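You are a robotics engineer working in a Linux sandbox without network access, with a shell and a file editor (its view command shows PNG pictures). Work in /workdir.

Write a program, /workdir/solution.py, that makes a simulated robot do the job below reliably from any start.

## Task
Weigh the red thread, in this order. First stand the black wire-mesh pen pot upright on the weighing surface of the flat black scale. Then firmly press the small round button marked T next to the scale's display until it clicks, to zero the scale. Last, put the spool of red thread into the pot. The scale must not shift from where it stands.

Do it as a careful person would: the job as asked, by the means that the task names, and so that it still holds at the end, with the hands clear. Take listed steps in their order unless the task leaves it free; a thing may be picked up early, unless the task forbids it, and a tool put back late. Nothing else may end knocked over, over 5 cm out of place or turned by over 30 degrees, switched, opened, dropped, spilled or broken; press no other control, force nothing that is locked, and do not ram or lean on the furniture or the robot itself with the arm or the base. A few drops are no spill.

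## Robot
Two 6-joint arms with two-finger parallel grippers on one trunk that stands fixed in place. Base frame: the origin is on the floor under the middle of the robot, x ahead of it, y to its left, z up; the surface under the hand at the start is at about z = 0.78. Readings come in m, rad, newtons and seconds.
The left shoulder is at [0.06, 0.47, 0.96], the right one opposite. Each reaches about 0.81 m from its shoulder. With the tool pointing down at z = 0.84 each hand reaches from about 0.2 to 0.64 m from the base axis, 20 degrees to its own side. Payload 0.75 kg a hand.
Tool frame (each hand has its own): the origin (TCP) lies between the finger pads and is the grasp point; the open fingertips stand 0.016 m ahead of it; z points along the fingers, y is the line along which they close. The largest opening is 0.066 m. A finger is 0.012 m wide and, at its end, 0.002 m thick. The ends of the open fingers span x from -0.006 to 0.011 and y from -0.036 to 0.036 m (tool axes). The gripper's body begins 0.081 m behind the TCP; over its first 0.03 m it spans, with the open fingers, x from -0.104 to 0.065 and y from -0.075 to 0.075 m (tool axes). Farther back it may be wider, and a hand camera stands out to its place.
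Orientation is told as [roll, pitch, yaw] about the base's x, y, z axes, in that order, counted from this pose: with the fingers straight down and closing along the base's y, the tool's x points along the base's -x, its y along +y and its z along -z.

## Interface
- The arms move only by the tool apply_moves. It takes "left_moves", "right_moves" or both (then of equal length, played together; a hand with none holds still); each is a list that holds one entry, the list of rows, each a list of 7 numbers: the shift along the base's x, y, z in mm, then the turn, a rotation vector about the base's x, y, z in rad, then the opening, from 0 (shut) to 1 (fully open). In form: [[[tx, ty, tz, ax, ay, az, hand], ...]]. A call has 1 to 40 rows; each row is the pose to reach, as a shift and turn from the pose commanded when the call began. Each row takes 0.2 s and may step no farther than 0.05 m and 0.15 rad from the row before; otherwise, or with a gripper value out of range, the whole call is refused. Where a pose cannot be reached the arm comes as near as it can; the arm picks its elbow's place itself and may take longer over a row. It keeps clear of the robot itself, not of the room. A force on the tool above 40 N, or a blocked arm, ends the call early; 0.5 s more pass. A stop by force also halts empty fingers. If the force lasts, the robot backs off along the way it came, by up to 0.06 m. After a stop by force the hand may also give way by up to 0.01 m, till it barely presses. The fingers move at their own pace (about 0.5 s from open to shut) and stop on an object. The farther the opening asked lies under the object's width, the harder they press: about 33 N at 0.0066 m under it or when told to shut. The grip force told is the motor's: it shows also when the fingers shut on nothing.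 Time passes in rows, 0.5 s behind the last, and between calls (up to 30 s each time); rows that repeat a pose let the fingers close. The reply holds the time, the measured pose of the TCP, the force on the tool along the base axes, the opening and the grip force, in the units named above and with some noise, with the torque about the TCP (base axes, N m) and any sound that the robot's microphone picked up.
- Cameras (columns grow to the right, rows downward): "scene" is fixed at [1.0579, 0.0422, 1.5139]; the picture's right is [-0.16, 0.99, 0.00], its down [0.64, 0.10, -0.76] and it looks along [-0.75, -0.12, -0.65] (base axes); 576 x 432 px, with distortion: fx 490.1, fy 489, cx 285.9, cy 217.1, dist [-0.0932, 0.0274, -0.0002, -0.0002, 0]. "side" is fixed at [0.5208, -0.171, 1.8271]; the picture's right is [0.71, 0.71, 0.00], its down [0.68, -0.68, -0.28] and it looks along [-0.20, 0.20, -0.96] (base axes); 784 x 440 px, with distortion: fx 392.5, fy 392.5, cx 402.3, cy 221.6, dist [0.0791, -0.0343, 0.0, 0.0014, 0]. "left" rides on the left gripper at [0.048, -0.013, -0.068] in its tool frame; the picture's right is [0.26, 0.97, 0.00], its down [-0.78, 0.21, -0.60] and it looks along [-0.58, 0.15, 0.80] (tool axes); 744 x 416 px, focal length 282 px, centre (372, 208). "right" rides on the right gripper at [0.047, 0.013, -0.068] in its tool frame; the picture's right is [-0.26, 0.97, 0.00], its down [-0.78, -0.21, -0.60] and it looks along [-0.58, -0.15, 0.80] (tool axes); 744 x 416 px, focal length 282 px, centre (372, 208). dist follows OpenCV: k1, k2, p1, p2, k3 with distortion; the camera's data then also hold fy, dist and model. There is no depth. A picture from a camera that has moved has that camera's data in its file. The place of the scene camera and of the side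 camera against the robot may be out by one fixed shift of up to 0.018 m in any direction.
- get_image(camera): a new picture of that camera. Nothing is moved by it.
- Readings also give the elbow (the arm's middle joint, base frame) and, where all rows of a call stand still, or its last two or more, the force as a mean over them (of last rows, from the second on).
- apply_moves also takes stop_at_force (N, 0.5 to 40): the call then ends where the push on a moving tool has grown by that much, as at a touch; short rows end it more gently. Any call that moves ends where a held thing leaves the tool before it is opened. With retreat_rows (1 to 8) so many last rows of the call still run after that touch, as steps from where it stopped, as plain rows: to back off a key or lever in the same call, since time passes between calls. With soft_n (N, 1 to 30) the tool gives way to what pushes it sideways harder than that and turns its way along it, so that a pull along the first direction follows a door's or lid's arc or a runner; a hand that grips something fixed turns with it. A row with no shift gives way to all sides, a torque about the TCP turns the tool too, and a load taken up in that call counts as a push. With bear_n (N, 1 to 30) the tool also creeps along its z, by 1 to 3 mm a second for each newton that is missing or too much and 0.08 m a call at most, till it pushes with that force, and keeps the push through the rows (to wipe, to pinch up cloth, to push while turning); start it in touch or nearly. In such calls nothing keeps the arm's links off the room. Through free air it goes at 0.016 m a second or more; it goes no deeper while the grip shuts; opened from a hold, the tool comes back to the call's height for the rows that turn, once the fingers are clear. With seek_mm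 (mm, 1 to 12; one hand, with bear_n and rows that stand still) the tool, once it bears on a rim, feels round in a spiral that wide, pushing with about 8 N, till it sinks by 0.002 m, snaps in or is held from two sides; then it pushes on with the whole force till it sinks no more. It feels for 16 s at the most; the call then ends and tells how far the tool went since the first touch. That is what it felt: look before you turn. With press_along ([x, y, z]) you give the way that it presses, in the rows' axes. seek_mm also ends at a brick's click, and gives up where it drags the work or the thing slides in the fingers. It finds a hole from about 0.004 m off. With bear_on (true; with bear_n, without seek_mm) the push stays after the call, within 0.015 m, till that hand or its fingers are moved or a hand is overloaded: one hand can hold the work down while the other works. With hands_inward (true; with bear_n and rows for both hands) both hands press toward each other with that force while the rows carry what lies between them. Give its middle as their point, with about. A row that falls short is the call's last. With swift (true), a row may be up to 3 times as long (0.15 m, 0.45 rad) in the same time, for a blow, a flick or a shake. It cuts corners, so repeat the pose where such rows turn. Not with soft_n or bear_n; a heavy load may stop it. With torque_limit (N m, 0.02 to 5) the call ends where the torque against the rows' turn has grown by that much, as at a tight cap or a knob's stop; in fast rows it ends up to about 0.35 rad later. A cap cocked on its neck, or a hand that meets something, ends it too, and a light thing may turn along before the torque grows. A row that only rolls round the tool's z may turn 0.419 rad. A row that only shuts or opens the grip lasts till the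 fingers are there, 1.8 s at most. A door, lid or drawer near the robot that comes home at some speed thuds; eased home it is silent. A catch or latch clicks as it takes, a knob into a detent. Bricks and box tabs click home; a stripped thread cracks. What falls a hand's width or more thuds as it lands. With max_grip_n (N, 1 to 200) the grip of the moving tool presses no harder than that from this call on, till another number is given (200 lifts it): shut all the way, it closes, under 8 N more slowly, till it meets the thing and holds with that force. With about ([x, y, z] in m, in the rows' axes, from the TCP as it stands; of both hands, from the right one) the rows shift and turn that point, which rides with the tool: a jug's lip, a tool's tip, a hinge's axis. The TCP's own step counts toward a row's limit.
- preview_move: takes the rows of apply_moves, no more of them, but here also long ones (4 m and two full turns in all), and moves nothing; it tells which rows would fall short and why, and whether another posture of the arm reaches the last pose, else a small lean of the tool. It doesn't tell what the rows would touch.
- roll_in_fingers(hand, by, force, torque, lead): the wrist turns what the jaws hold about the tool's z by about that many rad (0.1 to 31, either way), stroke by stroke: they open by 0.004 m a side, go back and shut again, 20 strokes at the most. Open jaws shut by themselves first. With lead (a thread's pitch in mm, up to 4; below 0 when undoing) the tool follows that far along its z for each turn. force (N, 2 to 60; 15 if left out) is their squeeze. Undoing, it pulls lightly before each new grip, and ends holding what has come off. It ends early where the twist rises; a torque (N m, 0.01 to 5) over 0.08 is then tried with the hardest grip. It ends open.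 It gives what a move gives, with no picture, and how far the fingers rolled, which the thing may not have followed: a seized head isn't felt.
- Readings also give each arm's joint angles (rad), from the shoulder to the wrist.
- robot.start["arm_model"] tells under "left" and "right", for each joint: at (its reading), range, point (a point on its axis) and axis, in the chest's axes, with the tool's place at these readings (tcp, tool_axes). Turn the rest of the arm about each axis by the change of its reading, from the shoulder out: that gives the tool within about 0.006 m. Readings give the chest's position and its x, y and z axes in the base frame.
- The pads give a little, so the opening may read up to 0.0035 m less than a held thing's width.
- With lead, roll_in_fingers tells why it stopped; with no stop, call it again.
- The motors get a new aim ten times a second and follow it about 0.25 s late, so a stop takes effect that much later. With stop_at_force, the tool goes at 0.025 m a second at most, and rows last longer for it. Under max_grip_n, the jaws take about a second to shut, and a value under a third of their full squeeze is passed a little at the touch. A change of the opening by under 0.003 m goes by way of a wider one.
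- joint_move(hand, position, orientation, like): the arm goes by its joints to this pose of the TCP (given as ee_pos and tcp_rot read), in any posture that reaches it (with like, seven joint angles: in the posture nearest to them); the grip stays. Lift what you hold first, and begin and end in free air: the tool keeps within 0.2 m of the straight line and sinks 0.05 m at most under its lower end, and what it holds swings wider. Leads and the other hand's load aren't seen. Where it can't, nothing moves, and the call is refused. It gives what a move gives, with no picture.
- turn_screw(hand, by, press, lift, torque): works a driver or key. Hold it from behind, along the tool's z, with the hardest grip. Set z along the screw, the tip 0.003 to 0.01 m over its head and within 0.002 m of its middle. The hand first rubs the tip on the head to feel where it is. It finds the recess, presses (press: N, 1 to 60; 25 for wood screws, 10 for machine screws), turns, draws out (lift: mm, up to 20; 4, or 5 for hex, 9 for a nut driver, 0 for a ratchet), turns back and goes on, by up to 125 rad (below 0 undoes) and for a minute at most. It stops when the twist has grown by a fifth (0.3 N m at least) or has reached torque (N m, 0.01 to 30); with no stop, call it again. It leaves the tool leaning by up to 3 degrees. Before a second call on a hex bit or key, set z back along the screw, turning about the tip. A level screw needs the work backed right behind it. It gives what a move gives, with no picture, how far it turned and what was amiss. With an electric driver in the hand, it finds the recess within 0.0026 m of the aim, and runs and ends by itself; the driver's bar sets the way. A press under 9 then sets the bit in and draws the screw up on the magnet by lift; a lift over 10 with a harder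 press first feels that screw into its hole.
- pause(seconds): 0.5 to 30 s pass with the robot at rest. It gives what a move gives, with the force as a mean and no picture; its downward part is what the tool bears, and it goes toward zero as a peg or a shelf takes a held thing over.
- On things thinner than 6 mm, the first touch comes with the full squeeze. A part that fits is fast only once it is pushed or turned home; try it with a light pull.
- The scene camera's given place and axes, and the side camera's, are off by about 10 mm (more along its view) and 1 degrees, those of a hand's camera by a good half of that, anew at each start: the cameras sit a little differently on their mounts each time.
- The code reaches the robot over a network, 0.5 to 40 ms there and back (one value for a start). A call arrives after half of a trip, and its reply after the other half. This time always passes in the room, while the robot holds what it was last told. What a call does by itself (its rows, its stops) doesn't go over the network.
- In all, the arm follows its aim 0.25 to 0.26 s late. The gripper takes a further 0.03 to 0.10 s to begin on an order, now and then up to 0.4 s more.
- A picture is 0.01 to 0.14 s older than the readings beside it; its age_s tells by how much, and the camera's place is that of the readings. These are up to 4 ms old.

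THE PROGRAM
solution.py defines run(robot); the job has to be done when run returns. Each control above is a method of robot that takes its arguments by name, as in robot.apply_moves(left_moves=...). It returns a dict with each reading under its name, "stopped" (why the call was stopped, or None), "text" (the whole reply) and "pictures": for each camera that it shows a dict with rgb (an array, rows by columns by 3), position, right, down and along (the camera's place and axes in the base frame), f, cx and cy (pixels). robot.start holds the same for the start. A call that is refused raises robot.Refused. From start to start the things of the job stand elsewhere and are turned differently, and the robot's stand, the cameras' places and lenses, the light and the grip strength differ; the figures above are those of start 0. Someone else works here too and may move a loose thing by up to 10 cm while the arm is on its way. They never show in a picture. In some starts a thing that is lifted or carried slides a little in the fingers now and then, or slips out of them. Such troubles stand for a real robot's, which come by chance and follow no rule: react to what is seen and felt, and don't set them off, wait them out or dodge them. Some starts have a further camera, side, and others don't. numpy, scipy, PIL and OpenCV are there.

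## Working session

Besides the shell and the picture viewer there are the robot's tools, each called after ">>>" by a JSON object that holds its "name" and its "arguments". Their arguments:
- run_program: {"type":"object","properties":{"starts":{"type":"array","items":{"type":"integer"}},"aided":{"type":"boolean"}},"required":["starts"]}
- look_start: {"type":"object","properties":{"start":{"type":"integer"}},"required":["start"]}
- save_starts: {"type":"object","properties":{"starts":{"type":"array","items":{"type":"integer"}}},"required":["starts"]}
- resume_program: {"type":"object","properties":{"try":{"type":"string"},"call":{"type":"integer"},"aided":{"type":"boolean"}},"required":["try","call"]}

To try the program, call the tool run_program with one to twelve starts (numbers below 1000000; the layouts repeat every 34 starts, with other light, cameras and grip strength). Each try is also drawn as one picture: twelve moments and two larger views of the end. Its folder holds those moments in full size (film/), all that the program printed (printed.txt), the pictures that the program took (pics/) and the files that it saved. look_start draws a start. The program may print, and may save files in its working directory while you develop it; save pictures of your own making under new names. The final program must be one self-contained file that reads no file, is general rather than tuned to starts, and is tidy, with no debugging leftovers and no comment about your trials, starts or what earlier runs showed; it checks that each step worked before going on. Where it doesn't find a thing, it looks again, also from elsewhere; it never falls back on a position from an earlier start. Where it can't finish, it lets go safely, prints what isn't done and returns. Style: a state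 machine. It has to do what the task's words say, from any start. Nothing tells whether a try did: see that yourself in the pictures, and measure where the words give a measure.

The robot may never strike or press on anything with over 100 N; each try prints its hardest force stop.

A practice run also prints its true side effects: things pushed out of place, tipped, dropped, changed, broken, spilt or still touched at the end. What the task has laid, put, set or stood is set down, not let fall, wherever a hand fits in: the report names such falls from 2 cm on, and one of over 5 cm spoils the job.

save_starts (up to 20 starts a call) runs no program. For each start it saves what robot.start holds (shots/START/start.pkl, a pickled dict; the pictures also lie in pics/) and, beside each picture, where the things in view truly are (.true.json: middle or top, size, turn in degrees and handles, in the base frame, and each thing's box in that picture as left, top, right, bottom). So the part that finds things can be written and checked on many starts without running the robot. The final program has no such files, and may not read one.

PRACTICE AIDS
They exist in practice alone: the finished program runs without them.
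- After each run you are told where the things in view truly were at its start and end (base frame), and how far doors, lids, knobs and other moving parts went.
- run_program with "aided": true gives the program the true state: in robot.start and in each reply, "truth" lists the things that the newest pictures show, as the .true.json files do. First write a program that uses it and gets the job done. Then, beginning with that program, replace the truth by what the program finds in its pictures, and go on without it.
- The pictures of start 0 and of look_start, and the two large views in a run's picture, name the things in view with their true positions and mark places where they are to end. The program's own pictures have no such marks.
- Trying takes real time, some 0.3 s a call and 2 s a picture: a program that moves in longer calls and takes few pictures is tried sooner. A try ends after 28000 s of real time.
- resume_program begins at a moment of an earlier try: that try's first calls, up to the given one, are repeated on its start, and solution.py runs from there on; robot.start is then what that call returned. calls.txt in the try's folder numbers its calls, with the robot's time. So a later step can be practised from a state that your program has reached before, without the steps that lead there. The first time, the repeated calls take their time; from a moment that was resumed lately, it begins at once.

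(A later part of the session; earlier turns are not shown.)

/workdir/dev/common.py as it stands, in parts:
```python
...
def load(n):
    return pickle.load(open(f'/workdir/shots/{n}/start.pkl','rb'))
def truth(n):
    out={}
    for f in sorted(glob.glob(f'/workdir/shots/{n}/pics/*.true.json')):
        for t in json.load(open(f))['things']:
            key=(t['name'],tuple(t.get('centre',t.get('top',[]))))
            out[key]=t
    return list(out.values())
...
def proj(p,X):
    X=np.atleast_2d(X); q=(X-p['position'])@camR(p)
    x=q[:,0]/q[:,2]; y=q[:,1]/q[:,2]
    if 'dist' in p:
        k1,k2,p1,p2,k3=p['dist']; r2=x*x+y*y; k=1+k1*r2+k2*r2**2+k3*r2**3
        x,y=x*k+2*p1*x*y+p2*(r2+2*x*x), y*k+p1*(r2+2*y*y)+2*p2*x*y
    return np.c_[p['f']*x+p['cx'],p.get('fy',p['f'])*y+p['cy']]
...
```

View /workdir/view/a.png

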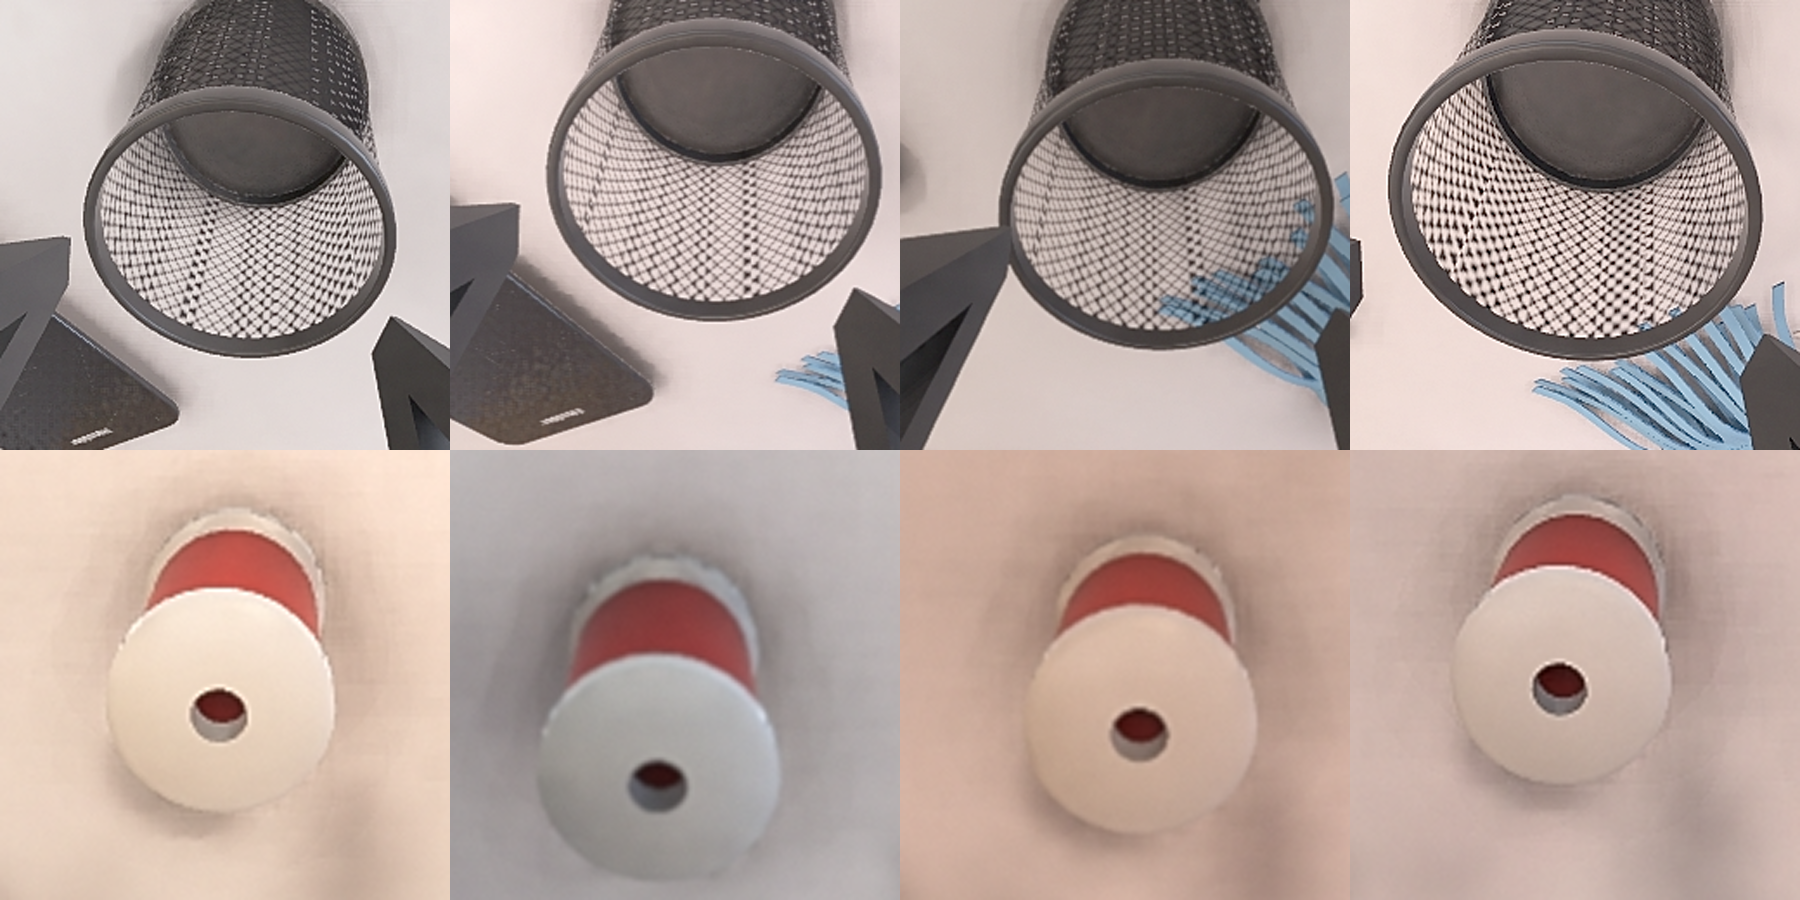

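```bash
mkdir -p /workdir/dev/src; cd /workdir/dev/src; cat > 1_geometry.py <<'E'
"""Weigh the red thread: pot onto the scale, tare, spool into the pot.

Known shapes are fitted to the edges in the pictures.  Each hand camera is
calibrated on its own fingers, and each arm on the scale.  A state machine
(class Job) does the steps and checks each one before it goes on.
"""
from collections import namedtuple

import cv2
import numpy as np
from scipy.ndimage import map_coordinates
from scipy.spatial.transform import Rotation

# Lengths are in metres, angles in radians.
TABLE = 0.78
WORK_AREA = ((0.17, 0.78), (-0.76, 0.62))

# The scale in its own frame: origin in the middle of its top, display toward -y.
SCALE_TOP = TABLE + 0.018
SCALE_HALF, SCALE_CORNER, SCALE_PLATE = np.array([0.085, 0.110]), 0.0197, 0.0044
DISPLAY, DISPLAY_HALF = np.array([0.0, -0.0862, 0.0]), np.array([0.031, 0.0125])
BUTTON = np.array([0.055, -0.086, 0.003])
PAN, PAN_HALF = np.array([0.0, 0.018, 0.0]), np.array([0.073, 0.070])

POT_RADIUS, POT_HEIGHT, POT_FLOOR = 0.040, 0.098, 0.003
POT_RIM = (0.0385, 0.0955, 0.0015, 0.0025)   # a hoop: radius, height, half width, half height
POT_FOOT = (0.0370, 0.0030, 0.0015, 0.0030)

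SPOOL_RADIUS, SPOOL_HALF = 0.014, 0.0215
THREAD_RADIUS, THREAD_HALF = 0.0122, 0.0185

# The grip frame has the tool's axes and its origin between the ends of the fingers.
UPPER_ARM, FOREARM, WRIST_TO_TCP = np.array([0.06, 0.0, 0.30]), 0.30, 0.1997
TCP_TO_TIP = np.array([0.005, 0.0, 0.0135])
FULL_GAP = 0.066
TIP_HALF_WIDTH, TIP_THICKNESS = 0.0049, 0.0021
FINGER_FRONT, FINGER_BACK, FINGER_INNER, FINGER_OUTER = 0.353, 0.210, 0.098, 0.414  # slopes

X, Y, Z = np.eye(3)
TOOL_DOWN = np.diag([-1.0, 1.0, -1.0])


# ------------------------------------------------------------------ geometry

def norm(v):
    return np.linalg.norm(v, axis=-1)


def unit(v):
    return v / (norm(v)[..., None] + 1e-12)


def dot(a, b):
    return np.sum(a * b, axis=-1)


def turn(vector):
    return cv2.Rodrigues(np.asarray(vector, float))[0]


def turn_between(start, end):
    return Rotation.from_matrix(end @ start.T).as_rotvec()


def at_height(point, z):
    return np.array([point[0], point[1], z])


def heading_of(vector):
    return float(np.arctan2(vector[1], vector[0]))


def tool_axes(heading, lean=0.0):
    """The tool pointing down, its fingers leaning ahead along the heading."""
    return turn(heading * Z) @ turn(-lean * Y) @ TOOL_DOWN


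class Pose(namedtuple("Pose", "p R")):
    def apply(self, points):
        return self.p + points @ self.R.T

    def local(self, points):
        return (points - self.p) @ self.R

    def then(self, other):
        return Pose(self.apply(other.p), self.R @ other.R)

    def inverse(self):
        return Pose(-self.p @ self.R, self.R.T)

    def shifted(self, shift):
        return Pose(self.p + shift, self.R)

    def nudged(self, step):
        return Pose(self.p + step[:3], turn(step[3:]) @ self.R)

    def toward(self, other, share):
        return self.nudged(share * np.r_[other.p - self.p, turn_between(self.R, other.R)])


class Chain:
    """Kinematics of one arm, from its six joints to the grip frame."""

    def __init__(self, name, start):
        self.sign = 1.0 if name == "right" else -1.0
        self.shoulder = start["chest position"] + np.array(start["arm_model"][name]["point"][1])
        self.axes = np.array([self.sign * Z, Y, Y, self.sign * Z, Y, self.sign * Z])
        self.links = np.array([0 * Z, UPPER_ARM, FOREARM * Z, 0 * Z, 0 * Z,
                               WRIST_TO_TCP * Z + TCP_TO_TIP])

    def forward(self, joints):
        p, R = self.shoulder, np.eye(3)
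        for angle, axis, link in zip(joints, self.axes, self.links):
            R = R @ turn(angle * axis)
            p = p + R @ link
        return Pose(p, R)

    def wrist(self, pose):
        return pose.apply(-self.links[-1]) - self.shoulder

    def inverse(self, pose):
        wrist = self.wrist(pose)
        upper, crank = norm(UPPER_ARM), np.arctan2(UPPER_ARM[0], UPPER_ARM[2])
        cosine = (wrist @ wrist - upper ** 2 - FOREARM ** 2) / (2 * upper * FOREARM)
        bend = np.arccos(np.clip(cosine, -1.0, 0.995))
        rise = (np.arctan2(norm(wrist[:2]), wrist[2])
                - np.arctan2(FOREARM * np.sin(bend), upper + FOREARM * np.cos(bend)))
        waist = heading_of(wrist)
        M = (turn(waist * Z) @ turn((rise + bend) * Y)).T @ pose.R
        return np.array([self.sign * waist, rise - crank, bend + crank,
                         self.sign * np.arctan2(M[1, 2], M[0, 2]),
                         np.arccos(np.clip(M[2, 2], -1.0, 1.0)),
                         self.sign * np.arctan2(M[2, 1], -M[2, 0])])


E
cat > 2_vision.py <<'E'
# ------------------------------------------------------------------- pictures

class Camera:
    def __init__(self, picture, pose=None):
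        self.picture = picture
        self.pose = pose or Pose(np.array(picture["position"], float),
                                 np.array([picture[k] for k in ("right", "down", "along")], float).T)
        self.focal = np.array([picture["f"], picture.get("fy", picture["f"])], float)
        self.centre = np.array([picture["cx"], picture["cy"]], float)
        self.dist = np.array(picture.get("dist", np.zeros(5)), float)

    def moved_to(self, pose):
        return Camera(self.picture, pose)

    def project(self, points):
        local = self.pose.local(points)
        flat = local[..., :2] / np.maximum(local[..., 2:], 1e-3)
        if self.dist.any():
            k1, k2, p1, p2, k3 = self.dist
            r2 = np.minimum(dot(flat, flat), 1.8)[..., None]
            flat = (flat * (1 + r2 * (k1 + r2 * (k2 + r2 * k3)) + 2 * (flat @ [p2, p1])[..., None])
                    + r2 * [p2, p1])
        return flat * self.focal + self.centre

    def rays(self, pixels):
        flat = (np.reshape(pixels, (-1, 1, 2)) - self.centre) / self.focal
        flat = cv2.undistortPoints(flat, np.eye(3), self.dist).reshape(-1, 2)
        return unit(np.c_[flat, np.ones(len(flat))] @ self.pose.R.T)

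    def on_level(self, pixels, z):
        rays = self.rays(pixels)
        return self.pose.p + rays * ((z - self.pose.p[2]) / np.minimum(rays[:, 2:], -1e-3))


class View:
    """A picture with its camera and the pixels that the fingers leave free."""

    def __init__(self, camera, free=None):
        self.camera = camera
        self.rgb = np.asarray(camera.picture["rgb"], np.float32)
        self.grey = cv2.GaussianBlur(np.log(self.rgb.mean(axis=2) + 20), (0, 0), 0.9)
        self.free = np.ones(self.grey.shape, np.uint8) if free is None else free

    def shows(self, pixels):
        limit = np.array(self.grey.shape[::-1]) - 3
        inside = np.all((pixels > 2) & (pixels < limit), axis=-1)
        index = np.clip(pixels, 0, limit).astype(int)
        return inside & (self.free[index[..., 1], index[..., 0]] > 0)

    def colour_excess(self, channel):
        """How far one colour channel exceeds the other two, with the table taken as white."""
        rgb = cv2.GaussianBlur(self.rgb, (0, 0), 0.7) + 12
        bright = self.grey >= np.percentile(self.grey, 75)
        rgb = rgb * (np.median(rgb[bright]) / np.median(rgb[bright], axis=0))
        first, second = np.moveaxis(np.delete(rgb, channel, axis=2), 2, 0)
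        excess = rgb[..., channel] - np.maximum(first, second) - 0.7 * abs(first - second)
        return (excess / rgb[..., channel]).astype(np.float32)

    def from_above(self, image, grid, z):
        """The image as it would lie on the level z, and where that is in view."""
        pixels = self.camera.project(np.dstack([grid, np.full(grid.shape[:2], z)]))
        maps = np.clip(pixels, -1e4, 1e4).astype(np.float32)
        flat = cv2.remap(image, maps, None, cv2.INTER_LINEAR, borderMode=cv2.BORDER_REPLICATE)
        return flat, self.shows(pixels)


def sample(image, pixels):
    return map_coordinates(image, [pixels[..., 1], pixels[..., 0]], order=1, mode="nearest")


# ---------------------------------------------------------------- edge fitting

# Points on an outline, its direction there, the way to its bright side, and which should show.
Edges = namedtuple("Edges", "points tangents normals expected")
Fit = namedtuple("Fit", "values covariance support seen")


def edges_of(points, tangents, normals, expected=True):
    points = np.asarray(points, float)
    return Edges(points, np.broadcast_to(tangents, points.shape),
                 np.broadcast_to(normals, points.shape), np.broadcast_to(expected, len(points)))


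def joined(parts):
    return Edges(*map(np.concatenate, zip(*parts)))


def placed(edges, pose):
    return Edges(pose.apply(edges.points), edges.tangents @ pose.R.T, edges.normals @ pose.R.T,
                 edges.expected)


def in_picture(camera, edges):
    pixels = camera.project(edges.points)
    along = unit(camera.project(edges.points + 1e-4 * edges.tangents) - pixels)
    across = along[:, ::-1] * [-1, 1]
    bright = camera.project(edges.points + 1e-4 * edges.normals) - pixels
    return pixels, along, across * np.sign(dot(across, bright))[:, None]


def find_edges(image, pixels, along, across, radius):
    """For each point, the offset and the strength of the best dark-to-bright step nearby."""
    offsets = np.arange(-radius - 0.5, radius + 0.6, 0.5)
    spots = pixels[:, None] + offsets[:, None] * across[:, None]
    profile = np.mean([sample(image, spots + k * along[:, None]) for k in (-1.5, 0, 1.5)], axis=0)
    slope = np.gradient(profile, 0.5, axis=1)
    best = 1 + np.argmax((slope * np.exp(-0.5 * (offsets / radius) ** 2))[:, 1:-1], axis=1)
    before, peak, after = (slope[np.arange(len(best)), best + k] for k in (-1, 0, 1))
    fine = np.clip((after - before) / (2 * (2 * peak - before - after) + 1e-9), -1, 1)
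    return offsets[best] + 0.5 * fine, peak


def fit_edges(view, image, sight, mean, covariance, radii, start=None, floor=0.04):
    """Most likely values, given a Gaussian prior; sight(values) gives a camera and edges."""
    root = np.linalg.cholesky(covariance)
    white = np.zeros(len(mean)) if start is None else np.linalg.solve(root, start - mean)
    normal = identity = np.eye(len(mean))
    for radius in radii:
        values = mean + root @ white
        camera, edges = sight(values)
        pixels, along, across = in_picture(camera, edges)
        offsets, strength = find_edges(image, pixels, along, across, radius)
        usable = edges.expected & view.shows(pixels + offsets[:, None] * across) & (strength > floor)
        trials = (sight(values + 0.002 * column) for column in root.T)
        slopes = np.array([dot(c.project(e.points) - pixels, across) / 0.002 for c, e in trials]).T
        step = np.zeros(len(mean))
        for width in np.geomspace(radius, 0.4 + 0.15 * radius, 5):
            weights = usable / (1 + ((offsets - slopes @ step) / width) ** 2) ** 2
            normal = slopes.T @ (weights[:, None] * slopes) + identity
            step = np.linalg.solve(normal, slopes.T @ (weights * offsets) - white)
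        white = white + step
    values = mean + root @ white
    return Fit(values, root @ np.linalg.inv(normal) @ root.T,
               *edge_support(view, image, *sight(values), floor))


def edge_support(view, image, camera, edges, floor):
    """The share of the edge points in view that lie on a like edge, and the share in view."""
    pixels, along, across = in_picture(camera, edges)
    shown = edges.expected & view.shows(pixels)
    offsets, strength = find_edges(image, pixels, along, across, 3)
    found = pixels + offsets[:, None] * across
    askew = abs(sample(image, found + along) - sample(image, found - along)) / 2
    good = shown & (abs(offsets) < 1.3) & (strength > floor) & (askew < 0.45 * strength)
    return good.sum() / max(shown.sum(), 1), shown.mean()


def spread(*deviations):
    return np.diag(np.square(np.hstack(deviations)))


class EdgeMap:
    """Edge directions on a level, seen from above, for searching outlines over the table."""

    STEP = 0.0025

    def __init__(self, view, z, area):
        fine = table_grid(area, self.STEP / 2)
        rows, columns = fine.shape[0] // 2, fine.shape[1] // 2
        fine = fine[:2 * rows, :2 * columns]
        flat, shown = view.from_above(view.grey, fine, z)
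        self.grid, flat, shown = (cv2.resize(np.float32(a), (columns, rows),
                                             interpolation=cv2.INTER_AREA) for a in (fine, flat, shown))
        slope = np.dstack(np.gradient(cv2.GaussianBlur(flat, (0, 0), 0.7)))
        shown = cv2.erode(shown, np.ones((3, 3), np.uint8)) > 0.99
        self.field = np.float32(slope / (norm(slope)[..., None] + 0.06) * shown[..., None])

    def match(self, edges, blur=0.0):
        """For each place, how well the edges fit when their origin lies there."""
        half = int(abs(edges.points[:, :2]).max() / self.STEP) + 3
        kernel = np.zeros((2 * half + 1, 2 * half + 1, 2), np.float32)
        index = np.round(edges.points[:, :2] / self.STEP).astype(int) + half
        np.add.at(kernel, tuple(index.T), edges.normals[:, :2] / len(index))
        if blur:
            kernel = cv2.GaussianBlur(kernel, (0, 0), blur)
        return sum(cv2.filter2D(self.field[..., k], -1, kernel[..., k],
                                borderType=cv2.BORDER_CONSTANT) for k in (0, 1))


def table_grid(area, step):
    return np.dstack(np.meshgrid(*(np.arange(*span, step) for span in area), indexing="ij"))


def peaks(score, count, apart=12):
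    score = score.copy()
    for _ in range(count):
        row, column = np.unravel_index(score.argmax(), score.shape)
        yield row, column
        score[max(row - apart, 0):row + apart, max(column - apart, 0):column + apart] = -np.inf


# ---------------------------------------------------------------- the fingers

def finger_edges(gap):
    back = np.linspace(0.002, 0.030, 15)[:, None]
    parts = []
    for side in (1, -1):
        front = np.array([-FINGER_FRONT, side * FINGER_INNER, -1])
        outer = np.array([FINGER_BACK, side * FINGER_OUTER, -1])
        corner = side * gap / 2 * Y
        parts += [edges_of(corner - TIP_HALF_WIDTH * X + back * front, front, -X),
                  edges_of(corner + [TIP_HALF_WIDTH, side * TIP_THICKNESS, 0] + back * outer,
                           outer, X + side * Y),
                  edges_of(corner + np.linspace(-0.003, 0.003, 7)[:, None] * X, X, Z)]
    return joined(parts)


def finger_corners(gap, side, back):
    """The finger's cross-section so far behind its end."""
    return np.array([[x, side * (gap / 2 + y), -back]
                     for x in (-TIP_HALF_WIDTH - FINGER_FRONT * back, TIP_HALF_WIDTH + FINGER_BACK * back)
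                     for y in (FINGER_INNER * back, TIP_THICKNESS + FINGER_OUTER * back)])


def free_of_fingers(camera, gap):
    """Pixels that the fingers don't cover, for a camera given in the grip frame."""
    covered = np.zeros(camera.picture["rgb"].shape[:2], np.uint8)
    for side in (1, -1):
        blade = np.vstack([finger_corners(gap, side, back) for back in (0.0, 0.065)])
        root = np.array([[x, side * (gap / 2 + y), z] for y in (0.005, 0.034)
                         for x, z in ((0.0, -0.05), (0.019, -0.053), (0.030, -0.060),
                                      (0.032, -0.070), (0.0, -0.085))])
        for corners in (blade, root):
            pixels = np.clip(camera.project(corners), -5000, 5000).astype(np.int32)
            cv2.fillConvexPoly(covered, cv2.convexHull(pixels), 1)
    return 1 - cv2.dilate(covered, np.ones((9, 9), np.uint8))


def fit_mount(views, mount, gap):
    """The hand camera's pose in the grip frame, from pictures of the open fingers."""
    brightest = np.max([view.grey for view in views], axis=0)
    view, edges = View(views[0].camera), finger_edges(gap)
    camera = view.camera.moved_to(mount)
    _, _, across = in_picture(camera, edges)
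    steps = np.arange(-0.016, 0.0161, 0.001)
    shifts = np.stack(np.meshgrid(steps, steps, 1.5 * steps[::2]), -1).reshape(-1, 3) @ mount.R.T
    pixels = camera.project(edges.points - shifts[:, None])
    rise = sample(brightest, pixels + 3 * across) - sample(brightest, pixels - 3 * across)
    start = np.r_[shifts[np.minimum(rise, 0.6).sum(axis=1).argmax()], 0, 0, 0]
    fit = fit_edges(view, brightest, lambda v: (camera.moved_to(mount.nudged(v)), edges),
                    np.zeros(6), spread([0.008] * 3, [0.005] * 3), (5, 3, 2, 2), start)
    return mount.nudged(fit.values), fit.support


# ------------------------------------------------------------------ the scale

def scale_outline():
    rim, display = [], []
    for quarter in range(4):
        R = turn(quarter * np.pi / 2 * Z)
        wide, long = np.roll(SCALE_HALF, quarter) - SCALE_CORNER
        angles = np.r_[np.zeros(22), np.linspace(0, np.pi / 2, 6)[1:-1]]
        out = np.c_[np.cos(angles), np.sin(angles), 0 * angles]
        core = wide * X + np.r_[np.linspace(-long, long, 22), [long] * 4][:, None] * Y
        rim.append(placed(edges_of(core + SCALE_CORNER * out, np.cross(Z, out), out), Pose(0 * Z, R)))
        wide, long = np.roll(DISPLAY_HALF, quarter)
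        line = wide * X + np.arange(-long + 0.003, long - 0.002, 0.004)[:, None] * Y
        display.append(placed(edges_of(line, Y, -X), Pose(DISPLAY, R)))
    return joined(rim), joined(display)


SCALE_RIM, DISPLAY_FRAME = scale_outline()


def scale_pose(values):
    return Pose(at_height(values, SCALE_TOP), turn(values[2] * Z))


def scale_edges(pose, eye):
    """The outline as seen from the eye; on the sides that face it, the plate's lower edge."""
    facing = np.clip(dot(pose.local(eye) - SCALE_RIM.points, SCALE_RIM.normals) / 0.01, 0, 1)
    rim = SCALE_RIM._replace(points=SCALE_RIM.points - SCALE_PLATE * facing[:, None] * Z)
    return placed(joined([rim, DISPLAY_FRAME]), pose)


def beyond_scale(scale, points):
    """How far points lie outside the scale's outline, seen from above (below 0 inside)."""
    excess = abs(scale.local(points)[..., :2]) - (SCALE_HALF - SCALE_CORNER)
    return norm(np.maximum(excess, 0)) + np.minimum(excess.max(axis=-1), 0) - SCALE_CORNER


def scale_candidates(view, area=WORK_AREA, count=3):
    """Likely values of (x, y, yaw) for the scale."""
    edge_map = EdgeMap(view, SCALE_TOP, area)
    outline = joined([SCALE_RIM, DISPLAY_FRAME])
    yaws = np.radians(np.arange(0, 360, 5))
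    scores = np.array([edge_map.match(placed(outline, Pose(0 * Z, turn(yaw * Z))), 1.2) for yaw in yaws])
    for place in peaks(scores.max(axis=0), count):
        best = scores[:, place[0], place[1]].argmax()
        for yaw in (yaws[best], yaws[best] - np.pi):
            yield np.r_[edge_map.grid[place], yaw]


def find_scale(view, area=WORK_AREA):
    """The best fit of (x, y, yaw) in a view whose camera may be somewhat off."""
    def sight(values):
        centre = at_height(values, SCALE_TOP)
        camera = view.camera.pose.shifted(values[3] * unit(centre - view.camera.pose.p))
        pose = scale_pose(values).nudged(np.r_[0, 0, 0, values[4:], 0])
        return view.camera.moved_to(camera), scale_edges(pose, camera.p)

    distance = view.camera.pose.p[2] - TABLE
    radii = (4, 3, 2, 2) if distance > 0.5 else (12, 8, 5, 3, 2, 2)
    fits = [fit_edges(view, view.grey, sight, np.r_[values, 0, 0, 0],
                      spread(0.02, 0.02, 0.1, 0.015, 0.04, 0.04), radii, floor=0.03)
            for values in scale_candidates(view, area)]
    return max(fits, key=lambda fit: fit.support * np.sqrt(fit.seen))


# -------------------------------------------------------------------- the pot

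def circle(count):
    angles = np.linspace(0, 2 * np.pi, count, endpoint=False)
    return np.c_[np.cos(angles), np.sin(angles), 0 * angles]


def hoop_edges(hoop, eye, side):
    """The outer (side 1) or inner (side -1) contour of a hoop about the z axis."""
    radius, height, half_width, half_height = hoop
    out = circle(60)
    middle, tangents = radius * out + height * Z, np.cross(Z, out)
    normals = side * unit(np.cross(tangents, eye - middle)) * np.sign(eye[2] - height)
    bulge = np.hypot(half_width * dot(normals, out), half_height * normals[:, 2])
    return edges_of(middle + bulge[:, None] * normals, tangents, normals)


def where_sight_ends(eye, points, z):
    rays = points - eye
    return eye + rays * ((z - eye[2]) / np.minimum(rays[:, 2:], -1e-4))


def pot_edges(pose, eye, scale=None):
    """The rim and the foot, where they stand against something brighter; origin under the foot."""
    local_eye = pose.local(eye)
    rim = joined([hoop_edges(POT_RIM, local_eye, side) for side in (1, -1)])
    behind = where_sight_ends(local_eye, rim.points, POT_FOOT[1])
    rim = rim._replace(expected=norm(behind[:, :2]) > POT_RADIUS + 0.004)
    edges = placed(joined([rim, hoop_edges(POT_FOOT, local_eye, 1)]), pose)
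    if scale is None:
        return edges
    clear = beyond_scale(scale, where_sight_ends(eye, edges.points, SCALE_TOP)) > 0.006
    return edges._replace(expected=edges.expected & clear)


def fit_pot(view, pose, deviations, radii, scale=None):
    """The pot's pose near the given one; deviations are of its shift and its tilt."""
    def pot(values):
        return pose.nudged(np.r_[values, 0])

    fit = fit_edges(view, view.grey,
                    lambda v: (view.camera, pot_edges(pot(v), view.camera.pose.p, scale)),
                    np.zeros(5), spread(deviations), radii)
    return fit._replace(values=pot(fit.values))


def find_pot(view, area=WORK_AREA, foot=TABLE, scale=None, doubt=0.012):
    """The best fit of an upright pot; doubt is how far the camera's height may be off."""
    out = circle(90)
    ring = joined([edges_of((POT_RIM[0] + side * 0.0035) * out, X, side * out) for side in (1, -1)])
    rim_map = EdgeMap(view, foot + POT_RIM[1], area)
    score = cv2.dilate(rim_map.match(ring), np.ones((3, 3), np.uint8))
    if foot == TABLE:
        disc = edges_of((POT_FOOT[0] + 0.002) * out, X, out)
        score += 0.7 * cv2.dilate(EdgeMap(view, foot + POT_FOOT[1], area).match(disc, 1.0),
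                                  np.ones((3, 3), np.uint8))
    fits = []
    for place in peaks(score, 3):
        pose = Pose(at_height(rim_map.grid[place], foot), np.eye(3))
        reach = 0.006 * view.camera.focal[0] / norm(pose.p + POT_HEIGHT * Z - view.camera.pose.p)
        fits.append(fit_pot(view, pose, [0.01, 0.01, doubt, 3 * doubt, 3 * doubt],
                            np.geomspace(max(reach, 2), 2, 5), scale))
    return max(fits, key=lambda fit: fit.support * np.sqrt(fit.seen))


# ----------------------------------------------------------------- the spools

def shows_thread(eye, rays):
    """Whether rays, in the spool's frame, end on its thread."""
    a, b = dot(rays[:, :2], rays[:, :2]) + 1e-12, rays[:, :2] @ eye[:2]
    root = b * b - a * (eye[:2] @ eye[:2] - THREAD_RADIUS ** 2)
    depth = (-b - np.sqrt(np.maximum(root, 0))) / a
    hit = (root > 0) & (abs(eye[2] + depth * rays[:, 2]) < THREAD_HALF)
    if abs(eye[2]) > THREAD_HALF:
        depth = (np.sign(eye[2]) * THREAD_HALF - eye[2]) / (rays[:, 2:] + 1e-12)
        hit &= norm(eye[:2] + depth * rays[:, :2]) > SPOOL_RADIUS
    return hit


def thread_edges(pose, eye):
    """The border of the thread as seen from the eye; origin in the spool's middle."""
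    eye = pose.local(eye)
    out = circle(40)
    parts = [edges_of(radius * out + end * THREAD_HALF * Z, np.cross(Z, out), -end * Z)
             for radius in (THREAD_RADIUS, SPOOL_RADIUS) for end in (1, -1)]
    aside = np.arccos(min(THREAD_RADIUS / norm(eye[:2]), 1.0))
    for angle in heading_of(eye) + np.array([aside, -aside]):
        edge = turn(angle * Z) @ X
        parts.append(edges_of(THREAD_RADIUS * edge + np.linspace(-1, 1, 14)[:, None] * THREAD_HALF * Z,
                              Z, -edge))
    edges = joined(parts)
    rays = edges.points - eye
    across = unit(np.cross(edges.tangents, rays))
    across *= 0.0004 * np.sign(dot(across, edges.normals))[:, None]
    border = shows_thread(eye, rays + across) & ~shows_thread(eye, rays - across)
    return placed(edges._replace(expected=border), pose)


def spool_overlap(view, pose, pixels, coloured):
    """Slide the spool level onto a coloured patch; gives its pose and the share of overlap."""
    rays, drawn = view.camera.rays(pixels), np.zeros(len(pixels), bool)
    for _ in range(4):
        drawn = shows_thread(pose.local(view.camera.pose.p), rays @ pose.R)
        if not drawn.any():
            break
        seen, modelled = view.camera.on_level([pixels[coloured].mean(0), pixels[drawn].mean(0)],
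                                              pose.p[2])
        pose = pose.shifted(seen - modelled)
    return pose, (drawn & coloured).sum() / (drawn | coloured).sum()


def find_spools(view, channel, scale=None, doubt=0.004):
    """Fits of spools with thread of that colour, standing or lying, the best first."""
    excess = view.colour_excess(channel)
    level = 0.27 if channel == 0 else 0.12
    count, labels, stats, centres = cv2.connectedComponentsWithStats(
        np.uint8(excess > level) * view.free)
    fits = []
    for label in range(1, count):
        place = view.camera.on_level(centres[label], TABLE + SPOOL_RADIUS)[0]
        radius = SPOOL_RADIUS * view.camera.focal[0] / max(view.camera.pose.local(place)[2], 0.02)
        if not (in_area(place, WORK_AREA) and 0.25 < stats[label, 4] / radius ** 2 < 12):
            continue
        steps = np.arange(-3.2 * radius, 3.2 * radius, max(1.0, radius / 10))
        pixels = np.round(centres[label] + np.stack(np.meshgrid(steps, steps), -1).reshape(-1, 2))
        pixels = pixels[view.shows(pixels)]
        half = 0.5 * np.percentile(excess[labels == label], 70)
        coloured = sample(excess, pixels) > max(half, 0.7 * level)
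        if coloured.sum() < 4:
            continue
        floor = SCALE_TOP if scale is not None and beyond_scale(scale, place) < 0 else TABLE
        guesses = [Pose(at_height(place, floor + SPOOL_HALF), np.eye(3))]
        guesses += [Pose(at_height(place, floor + SPOOL_RADIUS), turn(yaw * Z) @ turn(np.pi / 2 * Y))
                    for yaw in np.arange(8) * np.pi / 8]
        found = [spool_overlap(view, guess, pixels, coloured) for guess in guesses]
        pose, overlap = max(found, key=lambda item: item[1] + 0.08 * item[0].R[2, 2])
        if radius > 9 and overlap > 0.4:
            pose = fit_thread(view, excess, pose, radius, doubt)
        fits.append(Fit(pose, None, overlap, radius))
    return sorted(fits, key=lambda fit: -fit.support)


def fit_thread(view, excess, pose, radius, doubt):
    def spool(values):
        return pose.nudged(np.r_[values[:3], 0, 0, values[3]])

    fit = fit_edges(view, excess, lambda v: (view.camera, thread_edges(spool(v), view.camera.pose.p)),
                    np.zeros(4), spread(0.005, 0.005, doubt, 0.3), (radius / 4, 2, 2), floor=0.02)
    return spool(fit.values)


def in_area(point, area):
    return all(low < value < high for value, (low, high) in zip(point, area))


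E
cd ..; cat > build.sh <<'E'
#!/bin/bash
cd /workdir/dev; cat src/[0-9]*.py > sol.py
E
chmod +x build.sh; ./build.sh; cat > t_start.py <<'E'
import sys,time
from common import *
import sol as S
def tr(n):
    T=truth(n); g=lambda k:[t for t in T if t['name']==k]
    sc=g('parcel scale')[0]
    return dict(scale=np.r_[sc['centre'][:2],np.radians(sc['yaw'])],pot=np.array(g('pen pot')[0]['centre']),red=np.array([t for t in g('thread spool') if t['yaw']!=-90][0]['centre']),green=np.array([t for t in g('thread spool') if t['yaw']==-90][0]['centre']))
if __name__=='__main__':
  for n in range(int(sys.argv[1]),int(sys.argv[2])):
    s=load(n); T=tr(n); out=[]
    for c in('scene','side'):
        if c not in s['pictures']: continue
        v=S.View(S.Camera(s['pictures'][c])); t=time.process_time()
        f=S.find_scale(v); dy=(np.degrees(f.values[2]-T['scale'][2])+180)%360-180
        o='S %3d %4d %.2f'%(1000*S.norm(f.values[:2]-T['scale'][:2]),dy,f.support)
        f=S.find_pot(v); o+=' P %3d %.2f'%(1000*S.norm(f.values.p[:2]-T['pot'][:2]),f.support)
        for ch,k in((0,'red'),(1,'green')):
            o+=' '+k[0].upper()+' '+','.join('%d%s/%.2f'%(1000*S.norm(f.values.p[:2]-T[k][:2]),'' if f.values.R[2,2]>.5 else 'L',f.support) for f in S.find_spools(v,ch))
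        out.append(o.ljust(58))
    print(n,'|'.join(out),'%.1f'%(time.process_time()-t),flush=True)
E
export OMP_NUM_THREADS=1; python3 t_start.py 0 20 > /tmp/a & python3 t_start.py 20 40 > /tmp/b; wait; cat /tmp/a /tmp/b
```

```text
0 S  22    0 0.90 P  24 0.76 R 27/0.75 G 26/0.63            |S  39    0 0.95 P  35 0.87 R  G                            2.9
1 S  25    0 0.95 P  29 0.95 R 43L/0.81 G 40L/0.76          |S  12    0 0.98 P   8 0.96 R 10/0.81 G 12/0.63             3.0
2 S  31    0 0.94 P  27 0.93 R 35/0.70 G 35/0.56            |S   6    0 0.99 P   9 0.68 R 4/0.73 G 4/0.60               3.0
3 S  23    0 0.93 P   5 0.70 R 30/0.79 G 14L/0.75           |S   2    1 1.00 P   2 0.88 R 4/0.68 G                      3.2
4 S  31    0 0.96 P  17 0.86 R 30/0.75 G 32/0.73            |S  13    0 0.92 P  15 0.67 R 10/0.69 G 13/0.44             3.5
5 S   6    0 0.93 P   7 0.87 R 6/0.76 G 6/0.38              |S  28    0 0.99 P  28 0.82 R 30/0.78 G 28/0.36             3.1
6 S  19    0 0.97 P  23 0.94 R 19/0.68 G 20/0.60            |S   7    0 1.00 P  16 0.98 R 8/0.67 G 9/0.63               3.1
7 S  24   -1 0.90 P  19 0.79 R 19L/0.79 G 31/0.68           |S   8    0 0.95 P   5 0.95 R  G                            3.2
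8 S   8   -1 0.84 P  15 0.82 R 5/0.82 G 3/0.49              |S   3    0 0.98 P   4 0.88 R 4/0.68 G 4/0.56               3.4
9 S  25    0 0.97 P   6 0.83 R 34/0.75 G 22L/0.70           |S  23    0 0.99 P  19 0.89 R 23/0.74 G 25/0.55             3.3
10 S  15    0 0.99 P  21 0.82 R 12/0.70 G 13/0.58            |S  16 -179 0.49 P  15 0.93 R  G                            3.2
11 S   4    0 0.71 P   7 0.68 R 8/0.70 G 8/0.55              |S   5    0 0.99 P   2 0.94 R 8/0.77 G 8/0.64               3.2
12 S  29    0 0.87 P  14 0.73 R 26/0.43 G 27/0.60            |S  14    0 0.95 P  10 0.97 R 12/0.71 G 13/0.58             3.6
13 S  12    2 0.88 P  20 0.79 R 18/0.72 G 23/0.55            |S  10    0 0.98 P   7 0.86 R 8/0.77 G 8/0.60               3.1
14 S  27  179 0.84 P  29 0.86 R 26/0.74 G 25/0.62            |S   9    0 0.95 P  11 0.94 R 11/0.69 G 10/0.61             4.2
15 S  26    0 0.84 P  27 0.77 R 19/0.69 G 19/0.61            |S  11    0 0.98 P  11 0.92 R 18/0.34 G 6/0.46              3.1
16 S  27    0 0.69 P  41 0.92 R 23/0.71 G 21/0.61            |S  22    0 0.82 P  19 0.57 R 21/0.74 G                     3.8
17 S  24    0 0.79 P  28 0.77 R 24/0.77 G 24/0.61            |S   7    0 0.75 P   5 0.94 R 7/0.72 G 8/0.59               3.8
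18 S  20    0 0.97 P  24 0.78 R 21/0.80,348/0.23,295/0.21 G 3L/0.74|S  19    0 0.93 P  23 0.96 R  G                            3.7
19 S  14    0 0.97 P  14 0.77 R 16/0.77 G 17/0.69            |S  18    0 0.97 P  20 0.79 R 18/0.68 G                     3.6
20 S  27    0 0.86 P  38 0.72 R 20/0.76 G 20/0.28            |S   6    0 1.00 P   3 0.90 R 5/0.70 G 6/0.64               3.1
21 S  13    0 0.85 P  11 0.87 R 10/0.69 G 12/0.64            |S  28    0 0.84 P  27 0.87 R  G                            2.8
22 S  31    1 0.76 P  17 0.71 R 31/0.74 G 22L/0.73           |S  13    0 0.98 P  12 0.91 R 16/0.77 G                     3.6
23 S  33    0 0.99 P  40 0.92 R 32/0.74,290/0.48 G 30/0.60   |S  16    0 0.99 P  15 0.88 R 19/0.75 G 19/0.63             3.5
24 S  29    0 0.81 P  31 0.95 R 34/0.70 G 30/0.58            |S  11    0 0.89 P  14 0.90 R  G                            3.4
25 S  10    0 0.93 P   4 0.96 R 14/0.73 G 13/0.36            |S  25    0 0.95 P  26 0.95 R 25/0.77 G                     3.2
26 S 447   94 0.59 P   7 0.82 R 5/0.71 G 8/0.60              |S  14    0 0.88 P  11 0.89 R 15/0.66 G                     3.0
27 S  15    0 0.97 P  17 0.78 R 15/0.74 G 15/0.73            |S  16    0 0.98 P  16 0.87 R 15/0.67 G 16/0.51             3.3
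28 S  41    0 0.84 P  34 0.80 R 37/0.74 G 37/0.55            |S  17    0 0.75 P  16 0.77 R 17/0.63 G                     3.5
29 S  11    0 0.88 P  10 0.64 R 13/0.76 G 10/0.76            |S  11    0 0.98 P  11 0.89 R 8/0.68 G 9/0.70               3.6
30 S  15    0 0.79 P  22 0.86 R 23/0.78 G 15L/0.73           |S  14    0 0.99 P   8 0.94 R 15/0.70 G 14/0.65             4.2
31 S  40    0 0.95 P  45 0.95 R 37/0.59 G 37/0.54            |S  18   -1 0.99 P  18 0.89 R 18/0.57 G 17/0.55             3.5
32 S  10    0 0.81 P   9 0.83 R 14/0.79 G 9/0.53             |S  15    0 0.91 P  17 0.94 R  G                            3.4
33 S   7    0 0.95 P   9 0.81 R 10/0.75 G 9/0.72             |S  12    0 1.00 P  13 0.80 R 12/0.70 G 12/0.64             4.1
34 S  12    1 0.80 P  20 0.77 R 14/0.69 G 12/0.51            |S   1    0 0.99 P   4 0.79 R 2/0.71 G 1/0.55               3.1
35 S  27    0 0.89 P  21 0.96 R 26/0.75 G 28/0.52            |S   6    0 0.99 P   5 0.81 R 7/0.72 G 7/0.54               3.9
36 S  17    0 0.88 P  25 0.87 R 11/0.70 G 12/0.56            |S   3    0 0.97 P   6 0.82 R 3/0.73 G 1/0.58               3.4
37 S  13    0 0.97 P  12 0.92 R 12/0.74 G                    |S  16    0 1.00 P  18 0.58 R 17/0.75 G 17/0.45             3.8
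38 S  25    0 0.82 P  28 0.83 R 18/0.83 G 19/0.65            |S  12    0 0.99 P  11 0.93 R 12/0.71 G 13/0.52             3.7
39 S  32    0 0.90 P  36 0.84 R 41L/0.77 G 43L/0.75          |S   6    0 0.95 P   5 0.89 R 5/0.70 G 4/0.64               3.3
```

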